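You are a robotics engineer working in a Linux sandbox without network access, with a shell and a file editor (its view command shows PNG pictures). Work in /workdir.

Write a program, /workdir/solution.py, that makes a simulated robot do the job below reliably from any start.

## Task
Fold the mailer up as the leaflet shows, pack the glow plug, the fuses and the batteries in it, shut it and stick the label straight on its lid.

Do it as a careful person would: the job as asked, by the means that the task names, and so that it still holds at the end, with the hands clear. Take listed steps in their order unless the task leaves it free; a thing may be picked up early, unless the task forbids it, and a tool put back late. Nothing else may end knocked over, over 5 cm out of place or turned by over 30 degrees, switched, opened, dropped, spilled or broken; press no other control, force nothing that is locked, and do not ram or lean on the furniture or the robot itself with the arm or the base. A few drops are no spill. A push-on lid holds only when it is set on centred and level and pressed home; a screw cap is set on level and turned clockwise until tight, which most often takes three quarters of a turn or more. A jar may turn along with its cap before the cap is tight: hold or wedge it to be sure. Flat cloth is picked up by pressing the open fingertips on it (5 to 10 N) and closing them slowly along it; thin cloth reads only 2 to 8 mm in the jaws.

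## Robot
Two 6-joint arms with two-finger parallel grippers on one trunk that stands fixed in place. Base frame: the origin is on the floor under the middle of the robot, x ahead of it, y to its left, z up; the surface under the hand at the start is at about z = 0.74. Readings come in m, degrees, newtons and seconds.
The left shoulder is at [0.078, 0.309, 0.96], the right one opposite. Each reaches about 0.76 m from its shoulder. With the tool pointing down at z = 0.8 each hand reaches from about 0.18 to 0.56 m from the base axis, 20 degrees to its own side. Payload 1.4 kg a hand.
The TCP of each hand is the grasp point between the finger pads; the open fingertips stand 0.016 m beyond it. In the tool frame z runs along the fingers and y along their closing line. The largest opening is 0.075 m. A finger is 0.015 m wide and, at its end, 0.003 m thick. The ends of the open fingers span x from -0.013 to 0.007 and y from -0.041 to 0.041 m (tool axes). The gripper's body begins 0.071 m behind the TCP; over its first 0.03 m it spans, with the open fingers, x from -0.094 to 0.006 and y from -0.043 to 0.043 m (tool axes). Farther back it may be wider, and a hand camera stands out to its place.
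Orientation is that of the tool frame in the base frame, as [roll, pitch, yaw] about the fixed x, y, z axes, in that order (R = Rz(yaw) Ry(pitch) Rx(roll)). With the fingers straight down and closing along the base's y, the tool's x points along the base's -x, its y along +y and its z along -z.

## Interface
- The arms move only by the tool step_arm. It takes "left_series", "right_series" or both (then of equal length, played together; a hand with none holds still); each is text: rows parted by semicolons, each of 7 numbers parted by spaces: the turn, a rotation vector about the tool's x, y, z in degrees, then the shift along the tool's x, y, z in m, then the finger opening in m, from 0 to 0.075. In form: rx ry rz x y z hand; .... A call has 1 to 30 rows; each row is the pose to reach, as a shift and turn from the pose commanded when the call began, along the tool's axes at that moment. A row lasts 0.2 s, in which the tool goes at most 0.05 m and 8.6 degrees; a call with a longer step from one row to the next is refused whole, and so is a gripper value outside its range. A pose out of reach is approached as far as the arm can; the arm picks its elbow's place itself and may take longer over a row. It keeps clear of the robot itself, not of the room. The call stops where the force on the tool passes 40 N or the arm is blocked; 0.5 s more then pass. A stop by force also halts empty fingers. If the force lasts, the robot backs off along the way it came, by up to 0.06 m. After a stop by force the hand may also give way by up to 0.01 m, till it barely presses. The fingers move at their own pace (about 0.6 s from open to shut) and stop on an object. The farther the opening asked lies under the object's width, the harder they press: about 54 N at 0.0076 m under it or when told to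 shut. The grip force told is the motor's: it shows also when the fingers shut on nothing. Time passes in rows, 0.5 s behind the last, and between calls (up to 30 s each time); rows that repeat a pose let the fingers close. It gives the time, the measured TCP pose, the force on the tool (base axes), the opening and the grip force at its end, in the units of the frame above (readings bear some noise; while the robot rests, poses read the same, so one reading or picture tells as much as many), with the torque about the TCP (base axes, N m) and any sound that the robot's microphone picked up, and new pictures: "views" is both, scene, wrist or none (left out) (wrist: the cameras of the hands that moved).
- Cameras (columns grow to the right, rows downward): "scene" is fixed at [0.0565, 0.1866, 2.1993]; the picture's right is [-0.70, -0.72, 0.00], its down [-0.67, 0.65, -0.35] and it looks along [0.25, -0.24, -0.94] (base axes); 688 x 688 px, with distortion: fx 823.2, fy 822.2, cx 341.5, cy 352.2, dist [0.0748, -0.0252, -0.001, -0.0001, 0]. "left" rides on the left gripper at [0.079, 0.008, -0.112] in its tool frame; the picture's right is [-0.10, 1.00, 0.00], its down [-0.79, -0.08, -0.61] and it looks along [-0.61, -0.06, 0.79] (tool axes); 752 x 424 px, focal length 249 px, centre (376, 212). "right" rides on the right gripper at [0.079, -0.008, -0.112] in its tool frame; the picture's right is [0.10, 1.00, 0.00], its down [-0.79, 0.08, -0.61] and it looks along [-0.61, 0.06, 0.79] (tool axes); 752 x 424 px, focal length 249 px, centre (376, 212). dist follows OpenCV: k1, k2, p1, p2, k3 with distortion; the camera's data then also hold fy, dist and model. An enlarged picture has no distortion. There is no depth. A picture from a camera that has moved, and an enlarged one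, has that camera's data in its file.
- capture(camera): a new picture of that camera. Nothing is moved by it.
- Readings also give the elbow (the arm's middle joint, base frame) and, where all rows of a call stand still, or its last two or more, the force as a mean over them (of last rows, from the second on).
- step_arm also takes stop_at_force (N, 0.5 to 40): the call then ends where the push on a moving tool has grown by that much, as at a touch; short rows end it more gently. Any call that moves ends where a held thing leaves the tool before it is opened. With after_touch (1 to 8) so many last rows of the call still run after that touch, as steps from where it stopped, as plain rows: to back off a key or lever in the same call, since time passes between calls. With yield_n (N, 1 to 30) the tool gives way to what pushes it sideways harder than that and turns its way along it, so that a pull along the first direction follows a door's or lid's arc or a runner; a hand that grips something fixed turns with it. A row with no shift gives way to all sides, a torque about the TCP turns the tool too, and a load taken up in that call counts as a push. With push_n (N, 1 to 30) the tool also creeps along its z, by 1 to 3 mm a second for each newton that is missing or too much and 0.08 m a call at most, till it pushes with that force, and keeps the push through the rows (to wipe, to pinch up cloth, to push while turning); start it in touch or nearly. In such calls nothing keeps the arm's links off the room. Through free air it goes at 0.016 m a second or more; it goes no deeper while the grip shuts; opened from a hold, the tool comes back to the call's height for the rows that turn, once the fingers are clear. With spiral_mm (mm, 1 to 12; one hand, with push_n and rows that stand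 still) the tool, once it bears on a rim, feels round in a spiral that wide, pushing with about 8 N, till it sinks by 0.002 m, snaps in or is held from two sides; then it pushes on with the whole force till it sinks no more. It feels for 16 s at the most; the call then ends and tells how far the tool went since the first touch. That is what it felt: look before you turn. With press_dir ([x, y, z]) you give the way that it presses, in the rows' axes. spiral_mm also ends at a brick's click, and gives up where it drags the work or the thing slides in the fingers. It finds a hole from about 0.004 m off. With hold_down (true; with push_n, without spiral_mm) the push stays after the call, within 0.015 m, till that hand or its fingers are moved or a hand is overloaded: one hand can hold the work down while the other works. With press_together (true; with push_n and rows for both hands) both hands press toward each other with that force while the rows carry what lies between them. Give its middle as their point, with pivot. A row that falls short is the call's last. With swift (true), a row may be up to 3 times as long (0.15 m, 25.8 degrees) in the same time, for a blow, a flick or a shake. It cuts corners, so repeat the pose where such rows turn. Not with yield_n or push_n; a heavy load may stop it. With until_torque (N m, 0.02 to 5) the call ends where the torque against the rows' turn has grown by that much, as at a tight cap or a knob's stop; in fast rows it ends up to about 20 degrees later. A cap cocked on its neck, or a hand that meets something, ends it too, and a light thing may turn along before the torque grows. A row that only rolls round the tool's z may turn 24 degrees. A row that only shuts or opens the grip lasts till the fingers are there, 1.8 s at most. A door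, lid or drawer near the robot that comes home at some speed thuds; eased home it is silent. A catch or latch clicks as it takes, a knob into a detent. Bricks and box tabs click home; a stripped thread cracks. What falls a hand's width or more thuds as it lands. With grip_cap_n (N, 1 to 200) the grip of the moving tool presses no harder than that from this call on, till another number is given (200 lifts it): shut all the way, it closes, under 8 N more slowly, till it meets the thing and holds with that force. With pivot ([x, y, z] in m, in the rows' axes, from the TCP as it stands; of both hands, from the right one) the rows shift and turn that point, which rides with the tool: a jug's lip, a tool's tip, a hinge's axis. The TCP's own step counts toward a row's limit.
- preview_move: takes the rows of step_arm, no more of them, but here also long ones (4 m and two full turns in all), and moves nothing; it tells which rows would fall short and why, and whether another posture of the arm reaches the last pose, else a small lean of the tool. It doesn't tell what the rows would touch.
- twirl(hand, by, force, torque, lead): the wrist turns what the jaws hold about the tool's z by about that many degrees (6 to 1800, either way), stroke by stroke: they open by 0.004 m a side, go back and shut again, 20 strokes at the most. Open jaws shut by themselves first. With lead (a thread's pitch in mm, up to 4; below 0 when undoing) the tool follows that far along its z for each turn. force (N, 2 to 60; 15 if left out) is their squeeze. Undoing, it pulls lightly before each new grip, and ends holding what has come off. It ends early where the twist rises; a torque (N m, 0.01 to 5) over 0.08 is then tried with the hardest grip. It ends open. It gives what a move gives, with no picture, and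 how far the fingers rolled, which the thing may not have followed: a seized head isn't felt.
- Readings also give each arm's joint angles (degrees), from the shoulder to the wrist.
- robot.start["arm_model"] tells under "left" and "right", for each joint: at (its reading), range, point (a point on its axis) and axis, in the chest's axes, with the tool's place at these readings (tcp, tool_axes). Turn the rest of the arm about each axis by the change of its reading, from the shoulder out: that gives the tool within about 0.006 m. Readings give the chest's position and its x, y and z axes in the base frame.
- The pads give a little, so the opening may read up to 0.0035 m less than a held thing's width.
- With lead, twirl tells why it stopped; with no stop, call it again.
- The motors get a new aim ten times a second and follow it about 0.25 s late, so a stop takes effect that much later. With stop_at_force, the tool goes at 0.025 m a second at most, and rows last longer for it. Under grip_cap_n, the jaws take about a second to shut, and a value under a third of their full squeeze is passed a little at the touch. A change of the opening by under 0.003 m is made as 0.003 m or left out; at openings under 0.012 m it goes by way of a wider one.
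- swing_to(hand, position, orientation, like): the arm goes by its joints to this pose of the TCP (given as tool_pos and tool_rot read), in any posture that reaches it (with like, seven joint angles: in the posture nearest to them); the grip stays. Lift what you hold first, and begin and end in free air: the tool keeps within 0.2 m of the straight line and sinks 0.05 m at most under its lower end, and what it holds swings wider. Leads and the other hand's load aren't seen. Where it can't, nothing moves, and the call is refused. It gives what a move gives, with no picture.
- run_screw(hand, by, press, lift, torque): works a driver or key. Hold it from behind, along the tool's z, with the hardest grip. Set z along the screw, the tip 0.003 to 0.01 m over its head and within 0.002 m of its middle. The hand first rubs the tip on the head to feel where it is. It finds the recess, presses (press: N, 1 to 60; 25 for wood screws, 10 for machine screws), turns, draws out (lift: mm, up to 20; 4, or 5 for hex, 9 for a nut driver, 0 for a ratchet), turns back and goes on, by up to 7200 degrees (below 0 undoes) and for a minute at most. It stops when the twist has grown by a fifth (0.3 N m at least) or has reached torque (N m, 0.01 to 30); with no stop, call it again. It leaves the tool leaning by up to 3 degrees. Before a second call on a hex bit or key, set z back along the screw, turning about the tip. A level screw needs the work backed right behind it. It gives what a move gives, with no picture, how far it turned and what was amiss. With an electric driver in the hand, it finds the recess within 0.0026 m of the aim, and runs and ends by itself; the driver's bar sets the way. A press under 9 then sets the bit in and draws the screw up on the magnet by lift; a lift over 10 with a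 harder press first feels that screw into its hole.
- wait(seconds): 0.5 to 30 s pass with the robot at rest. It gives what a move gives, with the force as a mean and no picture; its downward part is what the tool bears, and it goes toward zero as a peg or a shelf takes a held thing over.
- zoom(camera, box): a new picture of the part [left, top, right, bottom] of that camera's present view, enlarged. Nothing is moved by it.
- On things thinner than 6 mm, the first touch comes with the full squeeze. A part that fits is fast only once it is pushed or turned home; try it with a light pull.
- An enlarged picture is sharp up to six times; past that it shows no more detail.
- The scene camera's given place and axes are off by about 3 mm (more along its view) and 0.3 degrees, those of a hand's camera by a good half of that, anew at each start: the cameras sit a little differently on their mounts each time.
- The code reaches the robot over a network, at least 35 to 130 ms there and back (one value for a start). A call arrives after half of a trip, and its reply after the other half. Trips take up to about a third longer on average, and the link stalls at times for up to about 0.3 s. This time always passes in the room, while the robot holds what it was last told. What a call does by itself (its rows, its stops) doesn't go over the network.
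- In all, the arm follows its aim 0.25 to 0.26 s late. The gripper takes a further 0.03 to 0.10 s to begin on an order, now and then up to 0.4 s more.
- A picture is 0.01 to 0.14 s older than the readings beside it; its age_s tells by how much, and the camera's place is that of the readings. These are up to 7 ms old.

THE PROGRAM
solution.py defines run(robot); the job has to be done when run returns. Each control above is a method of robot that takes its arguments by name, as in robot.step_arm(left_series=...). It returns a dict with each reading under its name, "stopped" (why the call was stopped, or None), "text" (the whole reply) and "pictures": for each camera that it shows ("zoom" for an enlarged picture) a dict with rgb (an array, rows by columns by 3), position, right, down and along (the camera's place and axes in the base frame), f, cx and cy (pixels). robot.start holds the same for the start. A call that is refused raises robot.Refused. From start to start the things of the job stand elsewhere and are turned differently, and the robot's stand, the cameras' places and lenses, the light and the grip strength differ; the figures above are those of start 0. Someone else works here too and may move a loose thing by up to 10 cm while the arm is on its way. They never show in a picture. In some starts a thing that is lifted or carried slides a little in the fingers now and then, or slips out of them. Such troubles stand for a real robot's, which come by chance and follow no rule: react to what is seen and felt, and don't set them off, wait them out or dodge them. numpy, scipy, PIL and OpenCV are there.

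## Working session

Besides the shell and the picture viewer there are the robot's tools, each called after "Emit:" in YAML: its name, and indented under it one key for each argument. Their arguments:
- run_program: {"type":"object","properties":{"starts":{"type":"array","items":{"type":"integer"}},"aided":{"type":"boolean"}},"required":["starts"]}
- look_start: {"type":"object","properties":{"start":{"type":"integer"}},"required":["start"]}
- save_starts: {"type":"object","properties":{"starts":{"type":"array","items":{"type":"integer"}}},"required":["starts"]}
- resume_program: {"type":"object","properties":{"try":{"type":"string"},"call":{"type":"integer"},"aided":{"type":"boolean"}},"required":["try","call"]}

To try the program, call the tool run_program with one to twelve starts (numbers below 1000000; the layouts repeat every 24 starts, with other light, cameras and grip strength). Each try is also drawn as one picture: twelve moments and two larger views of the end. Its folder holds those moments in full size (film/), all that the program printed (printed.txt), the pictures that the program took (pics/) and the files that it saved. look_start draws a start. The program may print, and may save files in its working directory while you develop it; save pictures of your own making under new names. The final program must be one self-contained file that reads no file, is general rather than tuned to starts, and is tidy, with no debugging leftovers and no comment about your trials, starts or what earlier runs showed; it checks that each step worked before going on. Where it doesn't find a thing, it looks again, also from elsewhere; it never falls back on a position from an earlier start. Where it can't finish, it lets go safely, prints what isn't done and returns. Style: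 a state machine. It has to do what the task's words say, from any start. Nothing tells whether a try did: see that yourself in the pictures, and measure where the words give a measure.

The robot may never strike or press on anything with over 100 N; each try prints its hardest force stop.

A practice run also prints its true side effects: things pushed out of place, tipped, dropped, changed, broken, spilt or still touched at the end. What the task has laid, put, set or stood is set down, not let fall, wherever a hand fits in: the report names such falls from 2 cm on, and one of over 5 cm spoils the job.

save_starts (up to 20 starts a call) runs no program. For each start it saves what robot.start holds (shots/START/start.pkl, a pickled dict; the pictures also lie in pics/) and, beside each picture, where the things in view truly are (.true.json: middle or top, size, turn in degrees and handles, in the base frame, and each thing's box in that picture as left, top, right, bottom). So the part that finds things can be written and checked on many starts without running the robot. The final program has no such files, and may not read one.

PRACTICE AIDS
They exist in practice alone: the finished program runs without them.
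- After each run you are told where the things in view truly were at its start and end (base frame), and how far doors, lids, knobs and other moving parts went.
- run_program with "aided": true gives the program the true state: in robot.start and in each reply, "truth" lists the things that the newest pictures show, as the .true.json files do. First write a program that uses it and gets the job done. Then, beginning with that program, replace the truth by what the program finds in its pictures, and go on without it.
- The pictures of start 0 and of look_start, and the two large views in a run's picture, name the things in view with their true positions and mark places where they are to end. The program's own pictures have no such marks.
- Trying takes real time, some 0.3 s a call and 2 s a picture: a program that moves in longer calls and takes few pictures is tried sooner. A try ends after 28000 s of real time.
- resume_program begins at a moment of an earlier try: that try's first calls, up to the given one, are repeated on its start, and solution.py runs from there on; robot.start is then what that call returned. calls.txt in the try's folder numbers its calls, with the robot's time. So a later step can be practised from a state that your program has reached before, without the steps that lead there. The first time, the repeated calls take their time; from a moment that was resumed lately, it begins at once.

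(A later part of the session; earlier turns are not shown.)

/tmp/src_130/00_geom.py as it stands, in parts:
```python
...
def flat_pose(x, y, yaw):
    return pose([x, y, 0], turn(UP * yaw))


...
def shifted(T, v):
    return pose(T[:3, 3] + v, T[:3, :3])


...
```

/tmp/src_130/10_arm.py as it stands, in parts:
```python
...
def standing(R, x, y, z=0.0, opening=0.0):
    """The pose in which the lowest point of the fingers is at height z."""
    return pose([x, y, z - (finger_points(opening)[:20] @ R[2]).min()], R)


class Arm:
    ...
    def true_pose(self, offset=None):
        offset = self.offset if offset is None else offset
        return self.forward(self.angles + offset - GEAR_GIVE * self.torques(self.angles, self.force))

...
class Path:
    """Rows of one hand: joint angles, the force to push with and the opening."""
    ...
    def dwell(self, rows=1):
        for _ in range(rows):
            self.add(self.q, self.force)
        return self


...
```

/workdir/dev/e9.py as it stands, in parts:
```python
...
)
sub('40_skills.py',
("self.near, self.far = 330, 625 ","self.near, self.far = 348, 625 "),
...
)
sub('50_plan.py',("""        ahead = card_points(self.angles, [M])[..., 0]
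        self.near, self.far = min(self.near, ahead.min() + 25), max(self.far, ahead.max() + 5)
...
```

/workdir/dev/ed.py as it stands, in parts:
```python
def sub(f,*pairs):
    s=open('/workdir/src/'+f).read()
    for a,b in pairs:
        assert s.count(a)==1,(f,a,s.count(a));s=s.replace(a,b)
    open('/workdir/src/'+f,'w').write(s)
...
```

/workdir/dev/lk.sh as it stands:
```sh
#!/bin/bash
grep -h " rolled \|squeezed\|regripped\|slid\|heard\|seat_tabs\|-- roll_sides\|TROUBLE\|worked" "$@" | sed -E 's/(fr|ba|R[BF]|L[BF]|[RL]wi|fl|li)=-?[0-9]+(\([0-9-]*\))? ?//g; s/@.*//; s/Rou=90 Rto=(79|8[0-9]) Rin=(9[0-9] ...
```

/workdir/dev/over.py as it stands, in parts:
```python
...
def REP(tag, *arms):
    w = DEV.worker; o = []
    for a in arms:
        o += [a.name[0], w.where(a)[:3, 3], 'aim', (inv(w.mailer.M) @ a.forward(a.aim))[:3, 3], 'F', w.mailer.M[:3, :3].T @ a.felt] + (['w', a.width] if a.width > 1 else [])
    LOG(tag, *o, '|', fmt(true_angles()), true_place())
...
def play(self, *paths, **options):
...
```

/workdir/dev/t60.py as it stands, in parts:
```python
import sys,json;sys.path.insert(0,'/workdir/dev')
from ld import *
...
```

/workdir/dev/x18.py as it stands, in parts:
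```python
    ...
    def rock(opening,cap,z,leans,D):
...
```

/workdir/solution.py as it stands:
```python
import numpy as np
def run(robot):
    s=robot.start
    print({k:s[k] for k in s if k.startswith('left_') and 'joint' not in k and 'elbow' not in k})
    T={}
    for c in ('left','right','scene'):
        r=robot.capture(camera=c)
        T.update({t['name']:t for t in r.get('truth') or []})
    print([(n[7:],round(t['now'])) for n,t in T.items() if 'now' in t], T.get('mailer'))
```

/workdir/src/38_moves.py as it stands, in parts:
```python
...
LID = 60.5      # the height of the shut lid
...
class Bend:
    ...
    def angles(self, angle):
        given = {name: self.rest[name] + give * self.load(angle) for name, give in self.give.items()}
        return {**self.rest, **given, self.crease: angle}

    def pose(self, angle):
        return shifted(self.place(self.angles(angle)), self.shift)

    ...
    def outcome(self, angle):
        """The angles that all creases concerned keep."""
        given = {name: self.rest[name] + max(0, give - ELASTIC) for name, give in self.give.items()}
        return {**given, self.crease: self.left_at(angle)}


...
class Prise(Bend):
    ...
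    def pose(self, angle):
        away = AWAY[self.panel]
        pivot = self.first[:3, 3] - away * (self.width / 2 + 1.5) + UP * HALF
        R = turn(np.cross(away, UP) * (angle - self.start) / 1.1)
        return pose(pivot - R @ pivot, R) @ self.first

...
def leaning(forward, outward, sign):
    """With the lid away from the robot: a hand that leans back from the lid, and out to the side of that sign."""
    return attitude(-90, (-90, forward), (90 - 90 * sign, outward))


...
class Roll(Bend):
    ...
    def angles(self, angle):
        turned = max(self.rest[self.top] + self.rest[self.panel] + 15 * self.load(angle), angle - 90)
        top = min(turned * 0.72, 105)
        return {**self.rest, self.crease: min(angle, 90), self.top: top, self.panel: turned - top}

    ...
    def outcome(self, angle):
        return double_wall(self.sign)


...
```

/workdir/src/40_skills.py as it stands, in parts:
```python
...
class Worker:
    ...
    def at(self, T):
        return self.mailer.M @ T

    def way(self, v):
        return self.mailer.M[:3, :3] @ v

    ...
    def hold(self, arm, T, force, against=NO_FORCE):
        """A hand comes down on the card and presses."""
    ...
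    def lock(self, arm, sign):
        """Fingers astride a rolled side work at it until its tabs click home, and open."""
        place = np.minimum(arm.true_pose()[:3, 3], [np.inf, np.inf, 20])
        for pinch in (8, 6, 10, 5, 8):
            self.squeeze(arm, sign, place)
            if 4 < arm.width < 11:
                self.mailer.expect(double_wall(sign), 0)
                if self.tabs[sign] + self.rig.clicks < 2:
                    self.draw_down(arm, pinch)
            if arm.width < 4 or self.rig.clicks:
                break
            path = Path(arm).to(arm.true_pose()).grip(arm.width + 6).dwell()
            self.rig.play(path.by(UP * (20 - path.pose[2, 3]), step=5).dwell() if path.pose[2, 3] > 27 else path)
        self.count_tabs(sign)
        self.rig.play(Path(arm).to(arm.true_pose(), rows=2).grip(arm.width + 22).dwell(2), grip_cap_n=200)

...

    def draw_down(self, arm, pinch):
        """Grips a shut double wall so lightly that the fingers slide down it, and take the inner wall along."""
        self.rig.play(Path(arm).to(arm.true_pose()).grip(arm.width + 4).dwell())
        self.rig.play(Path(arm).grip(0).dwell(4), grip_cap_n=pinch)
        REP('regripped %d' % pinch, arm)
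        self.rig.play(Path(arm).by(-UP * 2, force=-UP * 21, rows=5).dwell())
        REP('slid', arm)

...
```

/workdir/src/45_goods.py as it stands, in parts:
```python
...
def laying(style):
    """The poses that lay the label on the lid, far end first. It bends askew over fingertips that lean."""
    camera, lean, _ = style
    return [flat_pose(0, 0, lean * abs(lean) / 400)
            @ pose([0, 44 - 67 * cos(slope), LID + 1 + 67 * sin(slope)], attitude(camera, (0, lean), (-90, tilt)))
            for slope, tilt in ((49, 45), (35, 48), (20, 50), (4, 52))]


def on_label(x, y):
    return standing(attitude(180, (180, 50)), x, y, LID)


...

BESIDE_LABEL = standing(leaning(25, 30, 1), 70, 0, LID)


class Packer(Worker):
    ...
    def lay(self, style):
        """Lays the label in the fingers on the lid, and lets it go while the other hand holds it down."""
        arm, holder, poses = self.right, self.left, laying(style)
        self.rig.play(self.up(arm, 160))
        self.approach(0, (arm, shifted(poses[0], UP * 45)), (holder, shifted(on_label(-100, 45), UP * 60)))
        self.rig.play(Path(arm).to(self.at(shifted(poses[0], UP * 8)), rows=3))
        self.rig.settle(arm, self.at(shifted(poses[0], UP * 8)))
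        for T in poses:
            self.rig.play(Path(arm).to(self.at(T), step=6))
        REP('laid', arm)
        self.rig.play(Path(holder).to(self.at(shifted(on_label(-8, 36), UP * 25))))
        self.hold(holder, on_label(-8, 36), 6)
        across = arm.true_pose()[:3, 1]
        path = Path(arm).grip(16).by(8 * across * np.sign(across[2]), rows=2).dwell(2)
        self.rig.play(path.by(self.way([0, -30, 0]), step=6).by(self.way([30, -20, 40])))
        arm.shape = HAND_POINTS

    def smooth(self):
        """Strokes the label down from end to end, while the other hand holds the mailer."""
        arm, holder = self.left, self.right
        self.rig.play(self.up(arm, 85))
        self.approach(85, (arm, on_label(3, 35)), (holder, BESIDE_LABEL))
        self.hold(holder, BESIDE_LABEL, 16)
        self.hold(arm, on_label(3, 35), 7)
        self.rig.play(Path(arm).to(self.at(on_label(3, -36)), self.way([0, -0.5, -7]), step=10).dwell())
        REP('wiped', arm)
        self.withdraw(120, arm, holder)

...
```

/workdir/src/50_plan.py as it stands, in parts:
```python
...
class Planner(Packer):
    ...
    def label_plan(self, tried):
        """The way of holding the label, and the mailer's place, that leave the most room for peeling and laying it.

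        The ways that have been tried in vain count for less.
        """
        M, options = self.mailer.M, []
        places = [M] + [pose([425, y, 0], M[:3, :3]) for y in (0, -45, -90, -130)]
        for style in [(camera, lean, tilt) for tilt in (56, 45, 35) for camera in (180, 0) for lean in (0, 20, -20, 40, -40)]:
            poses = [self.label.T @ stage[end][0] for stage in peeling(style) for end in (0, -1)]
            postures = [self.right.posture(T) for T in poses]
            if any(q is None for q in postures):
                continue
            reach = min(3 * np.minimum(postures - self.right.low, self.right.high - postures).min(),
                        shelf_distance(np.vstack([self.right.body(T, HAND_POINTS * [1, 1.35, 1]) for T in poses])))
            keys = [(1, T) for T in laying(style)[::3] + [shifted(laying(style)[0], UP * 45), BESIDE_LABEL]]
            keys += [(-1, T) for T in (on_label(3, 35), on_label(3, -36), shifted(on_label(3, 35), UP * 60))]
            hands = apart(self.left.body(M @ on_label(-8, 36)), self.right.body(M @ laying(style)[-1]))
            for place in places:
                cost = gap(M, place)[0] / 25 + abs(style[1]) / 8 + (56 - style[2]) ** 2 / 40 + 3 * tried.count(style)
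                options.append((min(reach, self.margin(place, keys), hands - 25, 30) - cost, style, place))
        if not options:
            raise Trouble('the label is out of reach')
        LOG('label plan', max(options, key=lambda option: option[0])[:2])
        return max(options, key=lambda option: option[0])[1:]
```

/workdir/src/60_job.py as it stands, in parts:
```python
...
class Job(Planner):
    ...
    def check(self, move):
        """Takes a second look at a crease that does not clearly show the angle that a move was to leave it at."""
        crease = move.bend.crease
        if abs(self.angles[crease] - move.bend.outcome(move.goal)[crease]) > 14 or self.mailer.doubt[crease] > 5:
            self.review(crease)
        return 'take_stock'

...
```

```bash
cd /workdir; cat dev/ed.py; cat > /tmp/e1.py <<'EOF'
import sys; sys.path.insert(0,'/workdir/dev')
from ed import sub
sub('40_skills.py',
("""                if self.tabs[sign] + self.rig.clicks < 2:
                    self.draw_down(arm, pinch)
""","""                if self.tabs[sign] + self.rig.clicks < 2:
                    self.rock(arm, sign)
                if self.tabs[sign] + self.rig.clicks < 2:
                    self.draw_down(arm, pinch)
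"""),
("if path.pose[2, 3] > 27 else path)","if abs(path.pose[2, 3] - 20) > 7 else path)"),
("""    def draw_down(self, arm, pinch):
""","""    def rock(self, arm, sign):
        \"\"\"Tilts the hand that grips a shut double wall inward, which levers the inner wall down into its slots.\"\"\"
        inward, upright = (pose(arm.true_pose()[:3, 3], self.way(leaning(31, lean, sign))) for lean in (-10, 0))
        self.rig.play(Path(arm).to(inward, -UP * 15, rows=4).dwell(2).to(upright, -UP * 5, rows=2).dwell())
        REP('rocked', arm)

    def draw_down(self, arm, pinch):
"""))
sub('45_goods.py',
("""    return [flat_pose(0, 0, lean * abs(lean) / 400)
            @ pose([0, 44 - 67""","""    return [flat_pose(3, 0, 2 + lean * abs(lean) / 400)
            @ pose([0, 39.5 - 67"""),
("""BESIDE_LABEL = standing(leaning(25, 30, 1), 70, 0, LID)
""","""BESIDE_LABEL = standing(leaning(25, 30, 1), 70, 0, LID)
LABEL_HOLD, STROKE_START, STROKE_END = on_label(-5, 31.5), on_label(3, 32), on_label(3, -36)
"""),
("""shifted(on_label(-8, 36), UP * 25))))
        self.hold(holder, on_label(-8, 36), 6)""","""shifted(LABEL_HOLD, UP * 25))))
        self.hold(holder, LABEL_HOLD, 6)"""),
("(arm, on_label(3, 35)), (holder","(arm, STROKE_START), (holder"),
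("self.hold(arm, on_label(3, 35), 7)","self.hold(arm, STROKE_START, 7)"),
("self.at(on_label(3, -36))","self.at(STROKE_END)"))
sub('50_plan.py',
("(on_label(3, 35), on_label(3, -36), shifted(on_label(3, 35), UP * 60))","(STROKE_START, STROKE_END, shifted(STROKE_START, UP * 60))"),
("M @ on_label(-8, 36)","M @ LABEL_HOLD"))
sub('60_job.py',
("""        \"\"\"Takes a second look at a crease that does not clearly show the angle that a move was to leave it at.\"\"\"
        crease = move.bend.crease
        if abs(self.angles[crease] - move.bend.outcome(move.goal)[crease]) > 14 or self.mailer.doubt[crease] > 5:
""","""        \"\"\"Takes a second look at a crease that is not clearly seen, or heard, to stay where a move was to leave it.\"\"\"
        crease = move.bend.crease
        silent = isinstance(move.bend, Roll) and not self.tabs[move.sign]
        if silent or abs(self.angles[crease] - move.bend.outcome(move.goal)[crease]) > 14 or self.mailer.doubt[crease] > 5:
"""))
EOF
python3 /tmp/e1.py; diff -r /tmp/src_130 src; grep -n "def rolled" -A8 src/*.py; grep -n "def double_wall" -A5 src/*.py; grep -n "def side_move" -A25 src/38_moves.py; cat dev/over.py | head -150
```

```text
def sub(f,*pairs):
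    s=open('/workdir/src/'+f).read()
    for a,b in pairs:
        assert s.count(a)==1,(f,a,s.count(a));s=s.replace(a,b)
    open('/workdir/src/'+f,'w').write(s)
def cut(f,a,b,new):
    s=open('/workdir/src/'+f).read();i=s.index(a);j=len(s) if b is None else s.index(b,i)
    open('/workdir/src/'+f,'w').write(s[:i]+new+s[j:])
diff -r /tmp/src_130/40_skills.py src/40_skills.py
380a381,382
>                     self.rock(arm, sign)
>                 if self.tabs[sign] + self.rig.clicks < 2:
385c387
<             self.rig.play(path.by(UP * (20 - path.pose[2, 3]), step=5).dwell() if path.pose[2, 3] > 27 else path)
---
>             self.rig.play(path.by(UP * (20 - path.pose[2, 3]), step=5).dwell() if abs(path.pose[2, 3] - 20) > 7 else path)
402a405,410
> 
>     def rock(self, arm, sign):
>         """Tilts the hand that grips a shut double wall inward, which levers the inner wall down into its slots."""
>         inward, upright = (pose(arm.true_pose()[:3, 3], self.way(leaning(31, lean, sign))) for lean in (-10, 0))
>         self.rig.play(Path(arm).to(inward, -UP * 15, rows=4).dwell(2).to(upright, -UP * 5, rows=2).dwell())
>         REP('rocked', arm)
diff -r /tmp/src_130/45_goods.py src/45_goods.py
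32,33c32,33
<     return [flat_pose(0, 0, lean * abs(lean) / 400)
<             @ pose([0, 44 - 67 * cos(slope), LID + 1 + 67 * sin(slope)], attitude(camera, (0, lean), (-90, tilt)))
---
>     return [flat_pose(3, 0, 2 + lean * abs(lean) / 400)
>             @ pose([0, 39.5 - 67 * cos(slope), LID + 1 + 67 * sin(slope)], attitude(camera, (0, lean), (-90, tilt)))
46a47
> LABEL_HOLD, STROKE_START, STROKE_END = on_label(-5, 31.5), on_label(3, 32), on_label(3, -36)
264,265c265,266
<         self.rig.play(Path(holder).to(self.at(shifted(on_label(-8, 36), UP * 25))))
<         self.hold(holder, on_label(-8, 36), 6)
---
>         self.rig.play(Path(holder).to(self.at(shifted(LABEL_HOLD, UP * 25))))
>         self.hold(holder, LABEL_HOLD, 6)
275c276
<         self.approach(85, (arm, on_label(3, 35)), (holder, BESIDE_LABEL))
---
>         self.approach(85, (arm, STROKE_START), (holder, BESIDE_LABEL))
277,278c278,279
<         self.hold(arm, on_label(3, 35), 7)
<         self.rig.play(Path(arm).to(self.at(on_label(3, -36)), self.way([0, -0.5, -7]), step=10).dwell())
---
>         self.hold(arm, STROKE_START, 7)
>         self.rig.play(Path(arm).to(self.at(STROKE_END), self.way([0, -0.5, -7]), step=10).dwell())
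diff -r /tmp/src_130/50_plan.py src/50_plan.py
153,154c153,154
<             keys += [(-1, T) for T in (on_label(3, 35), on_label(3, -36), shifted(on_label(3, 35), UP * 60))]
<             hands = apart(self.left.body(M @ on_label(-8, 36)), self.right.body(M @ laying(style)[-1]))
---
>             keys += [(-1, T) for T in (STROKE_START, STROKE_END, shifted(STROKE_START, UP * 60))]
>             hands = apart(self.left.body(M @ LABEL_HOLD), self.right.body(M @ laying(style)[-1]))
diff -r /tmp/src_130/60_job.py src/60_job.py
176c176
<         """Takes a second look at a crease that does not clearly show the angle that a move was to leave it at."""
---
>         """Takes a second look at a crease that is not clearly seen, or heard, to stay where a move was to leave it."""
178c178,179
<         if abs(self.angles[crease] - move.bend.outcome(move.goal)[crease]) > 14 or self.mailer.doubt[crease] > 5:
---
>         silent = isinstance(move.bend, Roll) and not self.tabs[move.sign]
>         if silent or abs(self.angles[crease] - move.bend.outcome(move.goal)[crease]) > 14 or self.mailer.doubt[crease] > 5:
src/38_moves.py:343:def rolled(angles, sign):
src/38_moves.py-344-    """Whether a side is a double wall. Only then does its outer wall stay upright."""
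src/38_moves.py-345-    outer, top, inner = (angles[SIDES[sign] + part] for part in (' outer', ' top', ' inner'))
src/38_moves.py-346-    return outer > 80 and top + inner > 90
src/38_moves.py-347-
src/38_moves.py-348-
src/38_moves.py-349-def holding_down(angles, sign):
src/38_moves.py-350-    return over_wall(sign) if rolled(angles, sign) else on_base(sign)
src/38_moves.py-351-
src/38_moves.py:228:def double_wall(sign):
src/38_moves.py-229-    """The angles of a side that is rolled in."""
src/38_moves.py-230-    parts = {' outer': 90, ' top': 88, ' inner': 92, ' front ear': 90, ' back ear': 90}
src/38_moves.py-231-    return {SIDES[sign] + part: angle for part, angle in parts.items()}
src/38_moves.py-232-
src/38_moves.py-233-
362:def side_move(angles):
363-    """The next move that lifts both sides off the table, raises one and rolls it into a double wall."""
364-    rooms = {sign: room_under(side + ' inner', angles, leaning(0, 0, sign)) for sign, side in SIDES.items() if not rolled(angles, sign)}
365-    for sign in sorted(rooms, key=lambda sign: rooms[sign] >= 4):
366-        side, room, held = SIDES[sign], rooms[sign], holding_down(angles, -sign)
367-        outer, top, inner = (side + part for part in (' outer', ' top', ' inner'))
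368-        if room < 4:
369-            return Move(sign, Lift(angles, side), 17, held)
370-        if room < 68 and angles[outer] < 45:
371-            R = leaning(off_the_lid(angles), 25, sign)
372-            return Move(sign, edge_bend(angles, outer, inner, 0, R, min(room - 2, 14), 1.7, 2, {top: 12, inner: 16}), 70, held)
373-        if rolled(angles, -sign):
374-            return Move(sign, Roll(angles, side), 250, on_front(angles, 90 + 90 * sign, 40, 42), 'pinch')
375-        return Move(sign, Roll(angles, side), 250, on_ears(angles, -sign)[0], 'clamp')
376-    return None
377-
378-
379-def wing_move(angles, enough):
380-    """The next move that folds a wing of the lid to this angle, while the other hand pinches the front wall."""
381-    for sign, side in SIDES.items():
382-        if angles[side + ' wing'] < enough:
383-            return Move(sign, wing_bend(angles, side + ' wing'), 168, on_front(angles, 90 + 90 * sign, 40, 25), 'pinch')
384-    return None
385-
386-
387-def rehearse(angles, next_move):


# ======== DEV OVERLAY
import os, io, time, pickle, base64, zlib, traceback
np.set_printoptions(precision=1, suppress=True, linewidth=200)
DEV = type('D', (), {})()
DEV.log = None; DEV.n = 0; DEV.t = 0; DEV.truth = {}; DEV.live = {}; DEV.k = 0; DEV.worker = None; DEV.trace = 0; DEV.pics = True; DEV.more = 0; DEV.keys = set(); DEV.keyed = 0
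def LOG(*a):
    if DEV.log is None: DEV.log = open('log.txt', 'w')
    __import__('builtins').print('%5.1f' % DEV.t, *[('%.1f' % x if isinstance(x, (float, np.floating)) else x) for x in a], file=DEV.log, flush=True)
def start_number():
    import re
    return int(re.findall(r'start(\d+)', os.getcwd())[-1])
def variant(): return start_number() // 24
def short(n): return ''.join(w[0].upper() if w in ('left', 'right') else w[:2] for w in n.split()).replace('frea', 'F').replace('baea', 'B')
TN = {'front': 'front wall', 'back': 'back wall', 'lid': 'lid', 'flap': 'tuck flap'}
for _s in ('left ', 'right '):
    TN.update({_s + 'front ear': _s + 'front ear', _s + 'back ear': _s + 'back ear', _s + 'outer': _s + 'outer wall', _s + 'top': _s + 'wall top', _s + 'inner': _s + 'inner wall', _s + 'wing': _s + 'lid wing'})
def true_angles(): return {n: DEV.live['mailer ' + TN[n]]['now'] for n in PANELS[1:] if 'mailer ' + TN[n] in DEV.live}
def fmt(a, lim=1.9): return ' '.join('%s=%.0f' % (short(n), v) for n, v in a.items() if abs(v) > lim)
def true_place():
    m = DEV.live.get('mailer')
    return '' if m is None else '@%.0f,%.0f,%.0f t%.0f' % (m['centre'][0] * 1000, m['centre'][1] * 1000, m['yaw'], m['tilt'])
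class Proxy:
    def __init__(s, r): s.r = r; s.start = r.start; s.Refused = r.Refused; s.note(r.start)
    def note(s, x):
        DEV.t = x.get('t', DEV.t)
        if x.get('truth') is not None:
            DEV.live = {t['name']: t for t in x['truth']}; DEV.truth.update(DEV.live)
    def __getattr__(s, n):
        def f(**k):
            t0 = DEV.t; x = getattr(s.r, n)(**k); DEV.n += 1; s.note(x)
            if x.get('stopped'): LOG('STOPPED', x['stopped'])
            new = set(x) - DEV.keys; DEV.keys |= new
            DEV.keyed = 1
            for line in x.get('text', '').split('\n') if n in ('step_arm', 'swing_to') else ():
                if line.strip() and not line.startswith(('t:', 'left_', 'right_', 'chest', 'stopped')) and 'joints allow' not in line and 'stops so far' not in line  and (getattr(DEV, 'alltext', 0) or not re.match(r'(played|ran|all) ', line)): LOG('TEXT', line.replace('out of reach, approached as far as the arm can', 'OOR')[:200], *(['rows', max(len(str(v).split(';')) for v in k.values()), 'in', DEV.t - t0] if 'reach' in line else []))
            if new and DEV.n > 1 and getattr(DEV, 'alltext', 0): LOG('KEYS', {k: x[k] for k in new if k not in ('text', 'pictures', 'truth') and not k.startswith(('left_', 'right_'))})
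            return x
        return f
def hull(opening):
    P = [finger_points(opening)[::7]]; w = 46 + opening * .32
    P.append([(x, y, z) for x in np.linspace(-95, 5, 9) for y in np.linspace(-w, w, 8) for z in (-87, -106)])
    P.append([(-45 + 30 * cos(a), 30 * sin(a), z) for a in range(0, 360, 30) for z in range(-110, -240, -15)])
    P.append([(x, y, z) for x in range(0, 101, 14) for y in (-22, 0, 22) for z in (-124, -150)])
    return np.vstack(P)
def card_gap(X, angles):
    best = (999, '')
    for n, F in panel_frames(angles).items():
        Y = apply(inv(F), X); d = np.hypot(np.maximum(outside(OUTLINE[n], Y), 0), Y[:, 2]).min() - HALF
        best = min(best, (d, n))
    return best
def REP(tag, *arms):
    w = DEV.worker; o = []
    for a in arms:
        o += [a.name[0], w.where(a)[:3, 3], 'aim', (inv(w.mailer.M) @ a.forward(a.aim))[:3, 3], 'F', w.mailer.M[:3, :3].T @ a.felt] + (['w', a.width] if a.width > 1 else [])
    LOG(tag, *o, '|', fmt(true_angles()), true_place())
def TRUE(arm):
    w = DEV.worker; k = w.mailer; p = w.rig.picture(arm.name); A = {**k.angles, **true_angles()}
    C = inv(k.M) @ k.camera(p); mount = inv(arm.forward(arm.angles)) @ p.pose @ pose(k.x[k.MOUNTS[arm.name]])
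    g = EdgeFit([View(p, C)], np.diag([8, 8, 8, 3, 3, 3]) ** 2, A, {}, np.zeros(6), [30, 20, 12, 8, 5, 3, 3])
    LOG('      true', (g.views[0].nudged(g.x) @ inv(mount))[:3, 3], g.x[3:6], g.matched, g.missed, fmt(true_angles()))
def TC(*names):
    m = DEV.live.get('mailer') or DEV.truth['mailer']; M = flat_pose(m['centre'][0] * 1000, m['centre'][1] * 1000, m['yaw'])
    for n in names:
        t = DEV.live.get(n); c = None if t is None else np.array(t['centre']) * 1000 - UP * 740
        LOG('  truly', n, *([] if t is None else [c, 'in mailer', apply(inv(M), c), wrap(t['yaw'] - m['yaw']), 'tilt', t['tilt']]))
def who(): return '/'.join([f.name for f in traceback.extract_stack() if f.name in dir(Job)][2:])
def dev_snap(tag):
    w = DEV.worker; t = DEV.live.get('label')
    if getattr(DEV, 'snaps', 0): w.rig.picture('right'); SNAP(110, w.label.T[:3, 3]); t = DEV.live.get('label')
    return tag, apply(inv(w.label.T), w.right.true_pose()[:3, 3]), w.right.width, None if t is None else (np.array(t['centre']) * 1000, t['yaw'], t['tilt'])
def SNAP(r=170, p=None):
    w = DEV.worker
    if not DEV.pics: return
    pic = DEV.scene; p = w.mailer.M[:3, 3] + UP * 40 if p is None else p
    u = pic.pixels(p, pic.pose); r = r * pic.focal[0] / np.linalg.norm(p - pic.pose[:3, 3])
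    w.rig.robot.zoom(camera='scene', box=[int(max(0, u[0] - r)), int(max(0, u[1] - r)), int(min(688, u[0] + r)), int(min(688, u[1] + r))])
_observe = Tracker.observe
def observe(self, *pictures):
    if not getattr(DEV, 'dry', 0):
        os.makedirs('obs', exist_ok=True); b = io.BytesIO()
        Pk(b).dump((self, [({k: getattr(p, k) for k in ('camera', 'focal', 'centre', 'distortion', 'pose')}, cv2.imencode('.png', p.rgb)[1]) for p in pictures], DEV.live))
        open('obs/%03d.pkl' % (DEV.k + 1), 'wb').write(b.getvalue())
    before = self.x[24:27].copy(); A = dict(self.angles); t0 = time.time(); ok = _observe(self, *pictures); f = self.last_fit; DEV.k += 1
    for p in pictures:
        if p.camera == 'scene': DEV.scene = Picture.__new__(Picture); DEV.scene.__dict__ = {k: getattr(p, k) for k in ('pose', 'focal', 'centre', 'distortion')}
    T = true_angles(); d = self.x[24:27] - before
    LOG('  see%d' % DEV.k, ''.join(p.camera[0] for p in pictures), 'ok' if ok else 'FAIL', '%d/%d' % (f.matched, f.missed), 'd%.0f,%.0f,%.0f' % tuple(d), *([f.x[:f.n], time.time() - t0] if DEV.more else []),
        *['%s=%.0f(%s)' % (short(n), f.angles[n], '%.0f' % T[n] if n in T else '') for n in A if abs(f.angles[n] - A[n]) > 2 or abs(f.angles[n] - T.get(n, f.angles[n])) > 3])
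    os.makedirs('fit', exist_ok=True); cv2.imwrite('fit/%03d.jpg' % DEV.k, drawfit(pictures, f))
    return ok
def drawfit(pictures, f):
    I = [p.rgb[..., ::-1].copy() for p in pictures]
    for u, g, s, h, n in zip(*f.marks): cv2.circle(I[n], tuple(np.round(u).astype(int).tolist()), 1, ((0, 255, 0) if s else (255, 200, 0)) if g else ((128, 128, 128) if h else (0, 0, 255) if s else (255, 0, 255)), -1)
    return np.hstack([cv2.resize(i, (i.shape[1] * I[0].shape[0] // i.shape[0], I[0].shape[0])) for i in I])
Tracker.observe = observe
_play = Rig.play
def play(self, *paths, **options):
    from scipy.spatial import cKDTree
    w = DEV.worker; n = max(len(p.rows) for p in paths); worst = [(999, 0), (999, 0, ''), (999, 0)]
    for p in paths: p.dwell(n - len(p.rows))
    for i in range(n):
        H = {a.name: apply(a.forward(a.aim), hull(a.opening)) for a in self.arms.values()}
        for p in paths:
            H[p.arm.name] = X = p.arm.body(p.arm.forward(p.rows[i][0]), hull(p.rows[i][2]))
            body = X[np.r_[hull(p.rows[i][2])[:, 2] < -45, [True] * len(WRIST_POINTS)]]; d, name = card_gap(apply(inv(w.mailer.M), body), w.mailer.angles)
            worst[1] = min(worst[1], (d, i, p.arm.name[0] + ':' + name), (body[:, 2].min(), i, 'table'))
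            worst[2] = min(worst[2], (shelf_distance(X), i))
        H = {a.name: a.body(a.command, hull(a.opening)) for a in self.arms.values()}
        for p in paths:
            q, f = p.rows[i][:2]; H[p.arm.name] = p.arm.body(p.arm.forward(q - p.arm.offset + (SERVO_GIVE + GEAR_GIVE) * p.arm.torques(q, f)), hull(p.rows[i][2]))
        worst[0] = min(worst[0], (cKDTree(H['left']).query(H['right'])[0].min(), i))
    if worst[0][0] < 24: LOG('   !hands %.0f row %d/%d' % (*worst[0], n))
    if worst[1][0] < 1 and __import__('sys')._getframe(1).f_code.co_name not in ('haul', 'squeeze', 'draw_down'): LOG('   !card %.0f row %d %s' % worst[1], n)
    e = min((r[0][2] - p.arm.offset[2], p.arm.name[0]) for p in paths for r in p.rows)
    if e[0] < 33: LOG('   !elbow %.0f %s' % e, '/'.join([f.name for f in traceback.extract_stack() if f.name in dir(Job)][2:]))
    if worst[2][0] < 10: LOG('   !shelf %.0f row %d' % worst[2])
    if not DEV.trace: return _play(self, *paths, **options)
    first, step = DEV.trace; DEV.trace = 0; first = first % n
    cuts = sorted({0, n, *range(first, n, step)})
    for a, b in zip(cuts, cuts[1:]):
        part = []
        for p in paths:
            q = Path(p.arm); q.rows = p.rows[a:b]; part.append(q)
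        _play(self, *part, **options); REP('    r%d' % b, *[p.arm for p in paths])
        if getattr(DEV, 'cam', 0): TRUE(self.arms[DEV.cam])
Rig.play = play
class Pk(pickle.Pickler):
    def persistent_id(s, o):
        if isinstance(o, type) and globals().get(o.__name__) is o and o.__name__ != 'Rotation': return ('c', o.__name__)
        if isinstance(o, Proxy): return ('robot',)
        if type(o).__name__ == 'EdgeFit': return ('none',)
class Un(pickle.Unpickler):
    def persistent_load(s, p): return globals()[p[1]] if p[0] == 'c' else DEV.robot if p[0] == 'robot' else None
def SAVE(name):
    b = io.BytesIO(); Pk(b).dump((name, DEV.worker, DEV.n, DEV.k, DEV.scene.__dict__, DEV.truth))
    open('state_%d_%d_%s.pkl' % (start_number(), round(DEV.t * 10), name), 'wb').write(b.getvalue())
STATES = {}
def begin(robot, make):
    """returns (worker, name of the saved state or None)"""
    DEV.robot = Proxy(robot)
    if DEV.t > 0.5:
        key = min((k for k in STATES if k[0] == start_number()), key=lambda k: abs(k[1] - DEV.t * 10))
        name, DEV.worker, DEV.n, DEV.k, sc, tr = Un(io.BytesIO(zlib.decompress(base64.b64decode(STATES[key])))).load()
        DEV.scene = Picture.__new__(Picture); DEV.scene.__dict__ = sc; DEV.truth = {**tr, **DEV.truth}; LOG('resumed', key, name)
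        for k, v in dict(front_enough=70, wings_enough=86, leeway=1, cramped=False, packing=True, styles=[DEV.worker.__dict__.get("style")]).items(): DEV.worker.__dict__.setdefault(k, v)
        for t in DEV.worker.things: t.__dict__.setdefault("overlooked", 0)
        DEV.worker.rig.clicks = 0; DEV.worker.rig.resting = True; w = DEV.worker
        if not hasattr(w, 'things'): w.cartons, w.label = goods(), Label(); w.things = w.cartons + [w.label]
```

```bash
cd /workdir; sed -i "s/not in ('haul', 'squeeze', 'draw_down')/not in ('haul', 'squeeze', 'draw_down', 'rock')/" dev/over.py; sed -i 's/squeezed\\|/squeezed\\|rocked\\|/' dev/lk.sh; python3 dev/mk.py x9b.py && cat dev/x9b.py
```

```text
_step=Job.step
def step(self,state):
    n=DEV.n;t=time.time();A=dict(self.angles);new=_step(self,state)
    if DEV.n>n or getattr(DEV,'dry',0) and state!='take_stock' and time.time()-t>1:
        DEV.states=getattr(DEV,'states',0)+1;M=self.mailer.M;T=true_angles()
        LOG('--',state,*(['>',new] if new!='take_stock' else []),'|',*['%s=%.0f%s'%(short(k),v,'(%.0f)'%T[k] if k in T else '') for k,v in self.angles.items() if abs(v-A[k])>3 or abs(v-T.get(k,v))>6],'@%.0f,%.0f,%.0f'%(M[0,3],M[1,3],bearing(M[:3,0])),*([true_place()] if T else []),'c%d'%(DEV.n+DEV.snap))
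        if not getattr(DEV,'dry',0):
            if DEV.snap: SNAP(230)
            SAVE('%s%d'%(new,DEV.n))
    return 'done' if new in DEV.stop else new
Job.step=step;DEV.stop=();DEV.snap=False
def experiment(robot):
    w,name=begin(robot,Job)
    if name: Job.survey=lambda self:name.rstrip('0123456789').replace('done','take_stock')
    w.run()
```

Emit:
run_program:
  starts: [204,205,206,207,208,209,210,211,212,213,214,215]
  aided: true

```text
start 204: the program ran to its end; ended at 1495 s after 974 calls; force stops 0; side effects: none; picture: runs/138_start204/film.png
truly, at the start (base frame, m): mailer middle [0.432, -0.073, 0.741], turned -100.0 degrees; glow plug middle [0.395, 0.226, 0.749], turned -69.0 degrees; mailer inside top [0.436, -0.073, 0.743], turned -100.0 degrees; fuses middle [0.611, 0.074, 0.748], turned 6.0 degrees; batteries middle [0.515, 0.366, 0.748], turned -48.0 degrees; label middle [0.461, -0.472, 0.815], turned -72.0 degrees; mailer left front ear middle [0.368, 0.055, 0.741], turned to -0.0 degrees (shut 90.0, open 0.0); mailer left wall top middle [0.458, 0.08, 0.741], turned to 0.0 degrees (shut 90.0, open 0.0); mailer left inner wall middle [0.463, 0.111, 0.741], turned to 0.0 degrees (shut 90.0, open 0.0); mailer left outer wall middle [0.453, 0.048, 0.741], turned to -0.0 degrees (shut 90.0, open 0.0); mailer front wall middle [0.348, -0.058, 0.741], turned to 0.0 degrees (shut 90.0, open 0.0); mailer right front ear middle [0.33, -0.172, 0.741], turned to -0.0 degrees (shut 90.0, open 0.0); mailer left back ear middle [0.534, 0.027, 0.741], turned to 0.0 degrees (shut 90.0, open 0.0); mailer right outer wall middle [0.412, -0.193, 0.741], turned to -0.0 degrees (shut 90.0, open 0.0); mailer right wall top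 middle [0.406, -0.225, 0.741], turned to 0.0 degrees (shut 90.0, open 0.0); mailer back wall middle [0.517, -0.087, 0.741], turned to -0.0 degrees (shut 90.0, open 0.0)
truly, at the end (base frame, m): label middle [0.417, -0.056, 0.799], turned -87.0 degrees; mailer right wall top middle [0.419, -0.142, 0.8], turned to 80.5 degrees (shut 90.0, open 0.0); mailer left wall top middle [0.419, 0.038, 0.8], turned to 81.2 degrees (shut 90.0, open 0.0); label feeder middle [0.5, -0.46, 0.777], turned -72.0 degrees; mailer right outer wall middle [0.419, -0.146, 0.771], turned to 89.6 degrees (shut 90.0, open 0.0); mailer left outer wall middle [0.419, 0.041, 0.771], turned to 89.6 degrees (shut 90.0, open 0.0); mailer right inner wall middle [0.419, -0.138, 0.772], turned to 98.7 degrees (shut 90.0, open 0.0); mailer left inner wall middle [0.419, 0.034, 0.772], turned to 98.0 degrees (shut 90.0, open 0.0); mailer left lid wing middle [0.42, 0.027, 0.776], turned to 99.2 degrees (shut 90.0, open 0.0); mailer front wall middle [0.363, -0.052, 0.77], turned to 89.4 degrees (shut 90.0, open 0.0); mailer tuck flap middle [0.366, -0.052, 0.769], turned to 88.0 degrees (shut 90.0, open 0.0); mailer lid middle [0.42, -0.052, 0.797], turned to 91.5 degrees (shut 90.0, open 0.0); mailer back wall middle [0.475, -0.052, 0.771], turned to 90.9 degrees (shut 90.0, open 0.0)
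truly, parts that move: mailer left front ear turns from 90 (shut) to 0 (open) degrees: -0 at the start, -11.6 to 161.3 on the way, 89.5 at the end; mailer left wall top turns from 90 (shut) to 0 (open) degrees: 0 at the start, 0 to 99.6 on the way, 81.2 at the end; mailer left inner wall turns from 90 (shut) to 0 (open) degrees: 0 at the start, -1.2 to 105.9 on the way, 98 at the end; mailer left outer wall turns from 90 (shut) to 0 (open) degrees: -0 at the start, -0 to 90.5 on the way, 89.6 at the end; mailer front wall turns from 90 (shut) to 0 (open) degrees: 0 at the start, 0 to 140.4 on the way, 89.4 at the end; mailer right front ear turns from 90 (shut) to 0 (open) degrees: -0 at the start, -11.6 to 149.1 on the way, 89.5 at the end; mailer left back ear turns from 90 (shut) to 0 (open) degrees: 0 at the start, 0 to 145.7 on the way, 89.5 at the end; mailer right outer wall turns from 90 (shut) to 0 (open) degrees: -0 at the start, -0 to 90.5 on the way, 89.6 at the end

start 205: the program ran to its end; ended at 1492 s after 981 calls; force stops 0; side effects: none; picture: runs/138_start205/film.png
truly, at the start (base frame, m): mailer middle [0.321, 0.012, 0.741], turned -100.0 degrees; glow plug middle [0.255, 0.336, 0.749], turned 150.0 degrees; mailer inside top [0.325, 0.012, 0.743], turned -100.0 degrees; fuses middle [0.617, 0.264, 0.748], turned 48.0 degrees; batteries middle [0.501, 0.196, 0.748], turned 174.0 degrees; label middle [0.493, -0.258, 0.815], turned -57.0 degrees; mailer left inner wall middle [0.355, 0.196, 0.741], turned to 0.0 degrees (shut 90.0, open 0.0); mailer left wall top middle [0.349, 0.165, 0.741], turned to 0.0 degrees (shut 90.0, open 0.0); mailer right front ear middle [0.217, -0.085, 0.741], turned to -0.0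 degrees (shut 90.0, open 0.0); mailer front wall middle [0.237, 0.028, 0.741], turned to 0.0 degrees (shut 90.0, open 0.0); mailer right outer wall middle [0.299, -0.108, 0.741], turned to -0.0 degrees (shut 90.0, open 0.0); mailer left outer wall middle [0.343, 0.133, 0.741], turned to -0.0 degrees (shut 90.0, open 0.0); mailer right wall top middle [0.293, -0.14, 0.741], turned to 0.0 degrees (shut 90.0, open 0.0); mailer left back ear middle [0.425, 0.11, 0.741], turned to 0.0 degrees (shut 90.0, open 0.0); mailer right inner wall middle [0.287, -0.171, 0.741], turned to 0.0 degrees (shut 90.0, open 0.0); mailer right back ear middle [0.383, -0.116, 0.741], turned to 0.0 degrees (shut 90.0, open 0.0)
truly, at the end (base frame, m): mailer middle [0.417, -0.037, 0.741], turned -88.0 degrees; label middle [0.413, -0.045, 0.799], turned -85.0 degrees; mailer left wall top middle [0.415, 0.053, 0.799], turned to 93.8 degrees (shut 90.0, open 0.0); mailer right wall top middle [0.42, -0.127, 0.8], turned to 84.6 degrees (shut 90.0, open 0.0); mailer left outer wall middle [0.414, 0.056, 0.771], turned to 89.5 degrees (shut 90.0, open 0.0); mailer right outer wall middle [0.42, -0.131, 0.771], turned to 89.5 degrees (shut 90.0, open 0.0); mailer left inner wall middle [0.415, 0.049, 0.771], turned to 85.5 degrees (shut 90.0, open 0.0); mailer left lid wing middle [0.416, 0.041, 0.776], turned to 99.9 degrees (shut 90.0, open 0.0); mailer right inner wall middle [0.42, -0.124, 0.772], turned to 94.7 degrees (shut 90.0, open 0.0); label feeder middle [0.528, -0.236, 0.777], turned -57.0 degrees; mailer front wall middle [0.36, -0.039, 0.77], turned to 89.4 degrees (shut 90.0, open 0.0); mailer tuck flap middle [0.363, -0.039, 0.769], turned to 88.0 degrees (shut 90.0, open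 0.0); mailer lid middle [0.418, -0.037, 0.797], turned to 91.5 degrees (shut 90.0, open 0.0); mailer back wall middle [0.473, -0.036, 0.771], turned to 90.9 degrees (shut 90.0, open 0.0)
truly, parts that move: mailer left inner wall turns from 90 (shut) to 0 (open) degrees: 0 at the start, -1.6 to 106.3 on the way, 85.5 at the end; mailer left wall top turns from 90 (shut) to 0 (open) degrees: 0 at the start, 0 to 99.1 on the way, 93.8 at the end; mailer right front ear turns from 90 (shut) to 0 (open) degrees: -0 at the start, -5.8 to 159 on the way, 89.5 at the end; mailer front wall turns from 90 (shut) to 0 (open) degrees: 0 at the start, 0 to 137.6 on the way, 89.4 at the end; mailer right outer wall turns from 90 (shut) to 0 (open) degrees: -0 at the start, -0.1 to 90.5 on the way, 89.5 at the end; mailer left outer wall turns from 90 (shut) to 0 (open) degrees: -0 at the start, -0 to 90.5 on the way, 89.5 at the end; mailer right wall top turns from 90 (shut) to 0 (open) degrees: 0 at the start, 0 to 99.5 on the way, 84.6 at the end; mailer left back ear turns from 90 (shut) to 0 (open) degrees: 0 at the start, -0.2 to 144 on the way, 89.5 at the end

start 206: the program ran to its end; ended at 1278 s after 847 calls; force stops 0; side effects: none; picture: runs/138_start206/film.png
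truly, at the start (base frame, m): mailer middle [0.407, 0.062, 0.741], turned -63.0 degrees; glow plug middle [0.413, 0.531, 0.749], turned 69.0 degrees; mailer inside top [0.411, 0.064, 0.743], turned -63.0 degrees; fuses middle [0.699, 0.24, 0.748], turned -116.0 degrees; batteries middle [0.471, 0.377, 0.748], turned -11.0 degrees; label middle [0.607, -0.183, 0.815], turned -66.0 degrees; mailer left inner wall middle [0.323, 0.229, 0.741], turned to 0.0 degrees (shut 90.0, open 0.0); mailer left wall top middle [0.337, 0.2, 0.741], turned to 0.0 degrees (shut 90.0, open 0.0); mailer left outer wall middle [0.352, 0.172, 0.741], turned to -0.0 degrees (shut 90.0, open 0.0); mailer left front ear middle [0.28, 0.127, 0.741], turned to -0.0 degrees (shut 90.0, open 0.0); mailer left back ear middle [0.431, 0.203, 0.741], turned to 0.0 degrees (shut 90.0, open 0.0); mailer left lid wing middle [0.513, 0.232, 0.741], turned to 0.0 degrees (shut 90.0, open 0.0); mailer front wall middle [0.331, 0.024, 0.741], turned to 0.0 degrees (shut 90.0, open 0.0); mailer back wall middle [0.484, 0.101, 0.741], turned to -0.0 degrees (shut 90.0, open 0.0); mailer right front ear middle [0.384, -0.078, 0.741], turned to -0.0 degrees (shut 90.0, open 0.0); mailer lid middle [0.559, 0.139, 0.741], turned to -0.0 degrees (shut 90.0, open 0.0)
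truly, at the end (base frame, m): mailer middle [0.404, -0.013, 0.741], turned -93.0 degrees; label middle [0.402, -0.018, 0.799], turned -91.0 degrees; mailer right wall top middle [0.4, -0.103, 0.8], turned to 80.0 degrees (shut 90.0, open 0.0); mailer left wall top middle [0.408, 0.077, 0.799], turned to 93.7 degrees (shut 90.0, open 0.0); mailer right outer wall middle [0.4, -0.106, 0.771], turned to 89.6 degrees (shut 90.0, open 0.0); mailer left outer wall middle [0.408, 0.081, 0.771], turned to 89.5 degrees (shut 90.0, open 0.0); mailer right inner wall middle [0.4, -0.099, 0.772], turned to 99.2 degrees (shut 90.0, open 0.0); mailer left inner wall middle [0.408, 0.074, 0.771], turned to 85.6 degrees (shut 90.0, open 0.0); mailer left lid wing middle [0.408, 0.065, 0.776], turned to 100.0 degrees (shut 90.0, open 0.0); mailer front wall middle [0.347, -0.01, 0.77], turned to 89.4 degrees (shut 90.0, open 0.0); mailer lid middle [0.404, -0.013, 0.797], turned to 91.5 degrees (shut 90.0, open 0.0); mailer back wall middle [0.46, -0.015, 0.771], turned to 90.9 degrees (shut 90.0, open 0.0); label feeder middle [0.645, -0.166, 0.777], turned -66.0 degrees
truly, parts that move: mailer left inner wall turns from 90 (shut) to 0 (open) degrees: 0 at the start, -1.6 to 109.3 on the way, 85.6 at the end; mailer left wall top turns from 90 (shut) to 0 (open) degrees: 0 at the start, 0 to 99.1 on the way, 93.7 at the end; mailer left outer wall turns from 90 (shut) to 0 (open) degrees: -0 at the start, -0 to 90.5 on the way, 89.5 at the end; mailer left front ear turns from 90 (shut) to 0 (open) degrees: -0 at the start, -7.7 to 171.9 on the way, 89.5 at the end; mailer left back ear turns from 90 (shut) to 0 (open) degrees: 0 at the start, 0 to 142.6 on the way, 89.5 at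 the end; mailer left lid wing turns from 90 (shut) to 0 (open) degrees: 0 at the start, 0 to 172 on the way, 100 at the end; mailer front wall turns from 90 (shut) to 0 (open) degrees: 0 at the start, 0 to 138.5 on the way, 89.4 at the end; mailer back wall turns from 90 (shut) to 0 (open) degrees: -0 at the start, -0.1 to 132.2 on the way, 90.9 at the end

start 207: the program ran to its end; ended at 1391 s after 887 calls; force stops 0; side effects: none; picture: runs/138_start207/film.png
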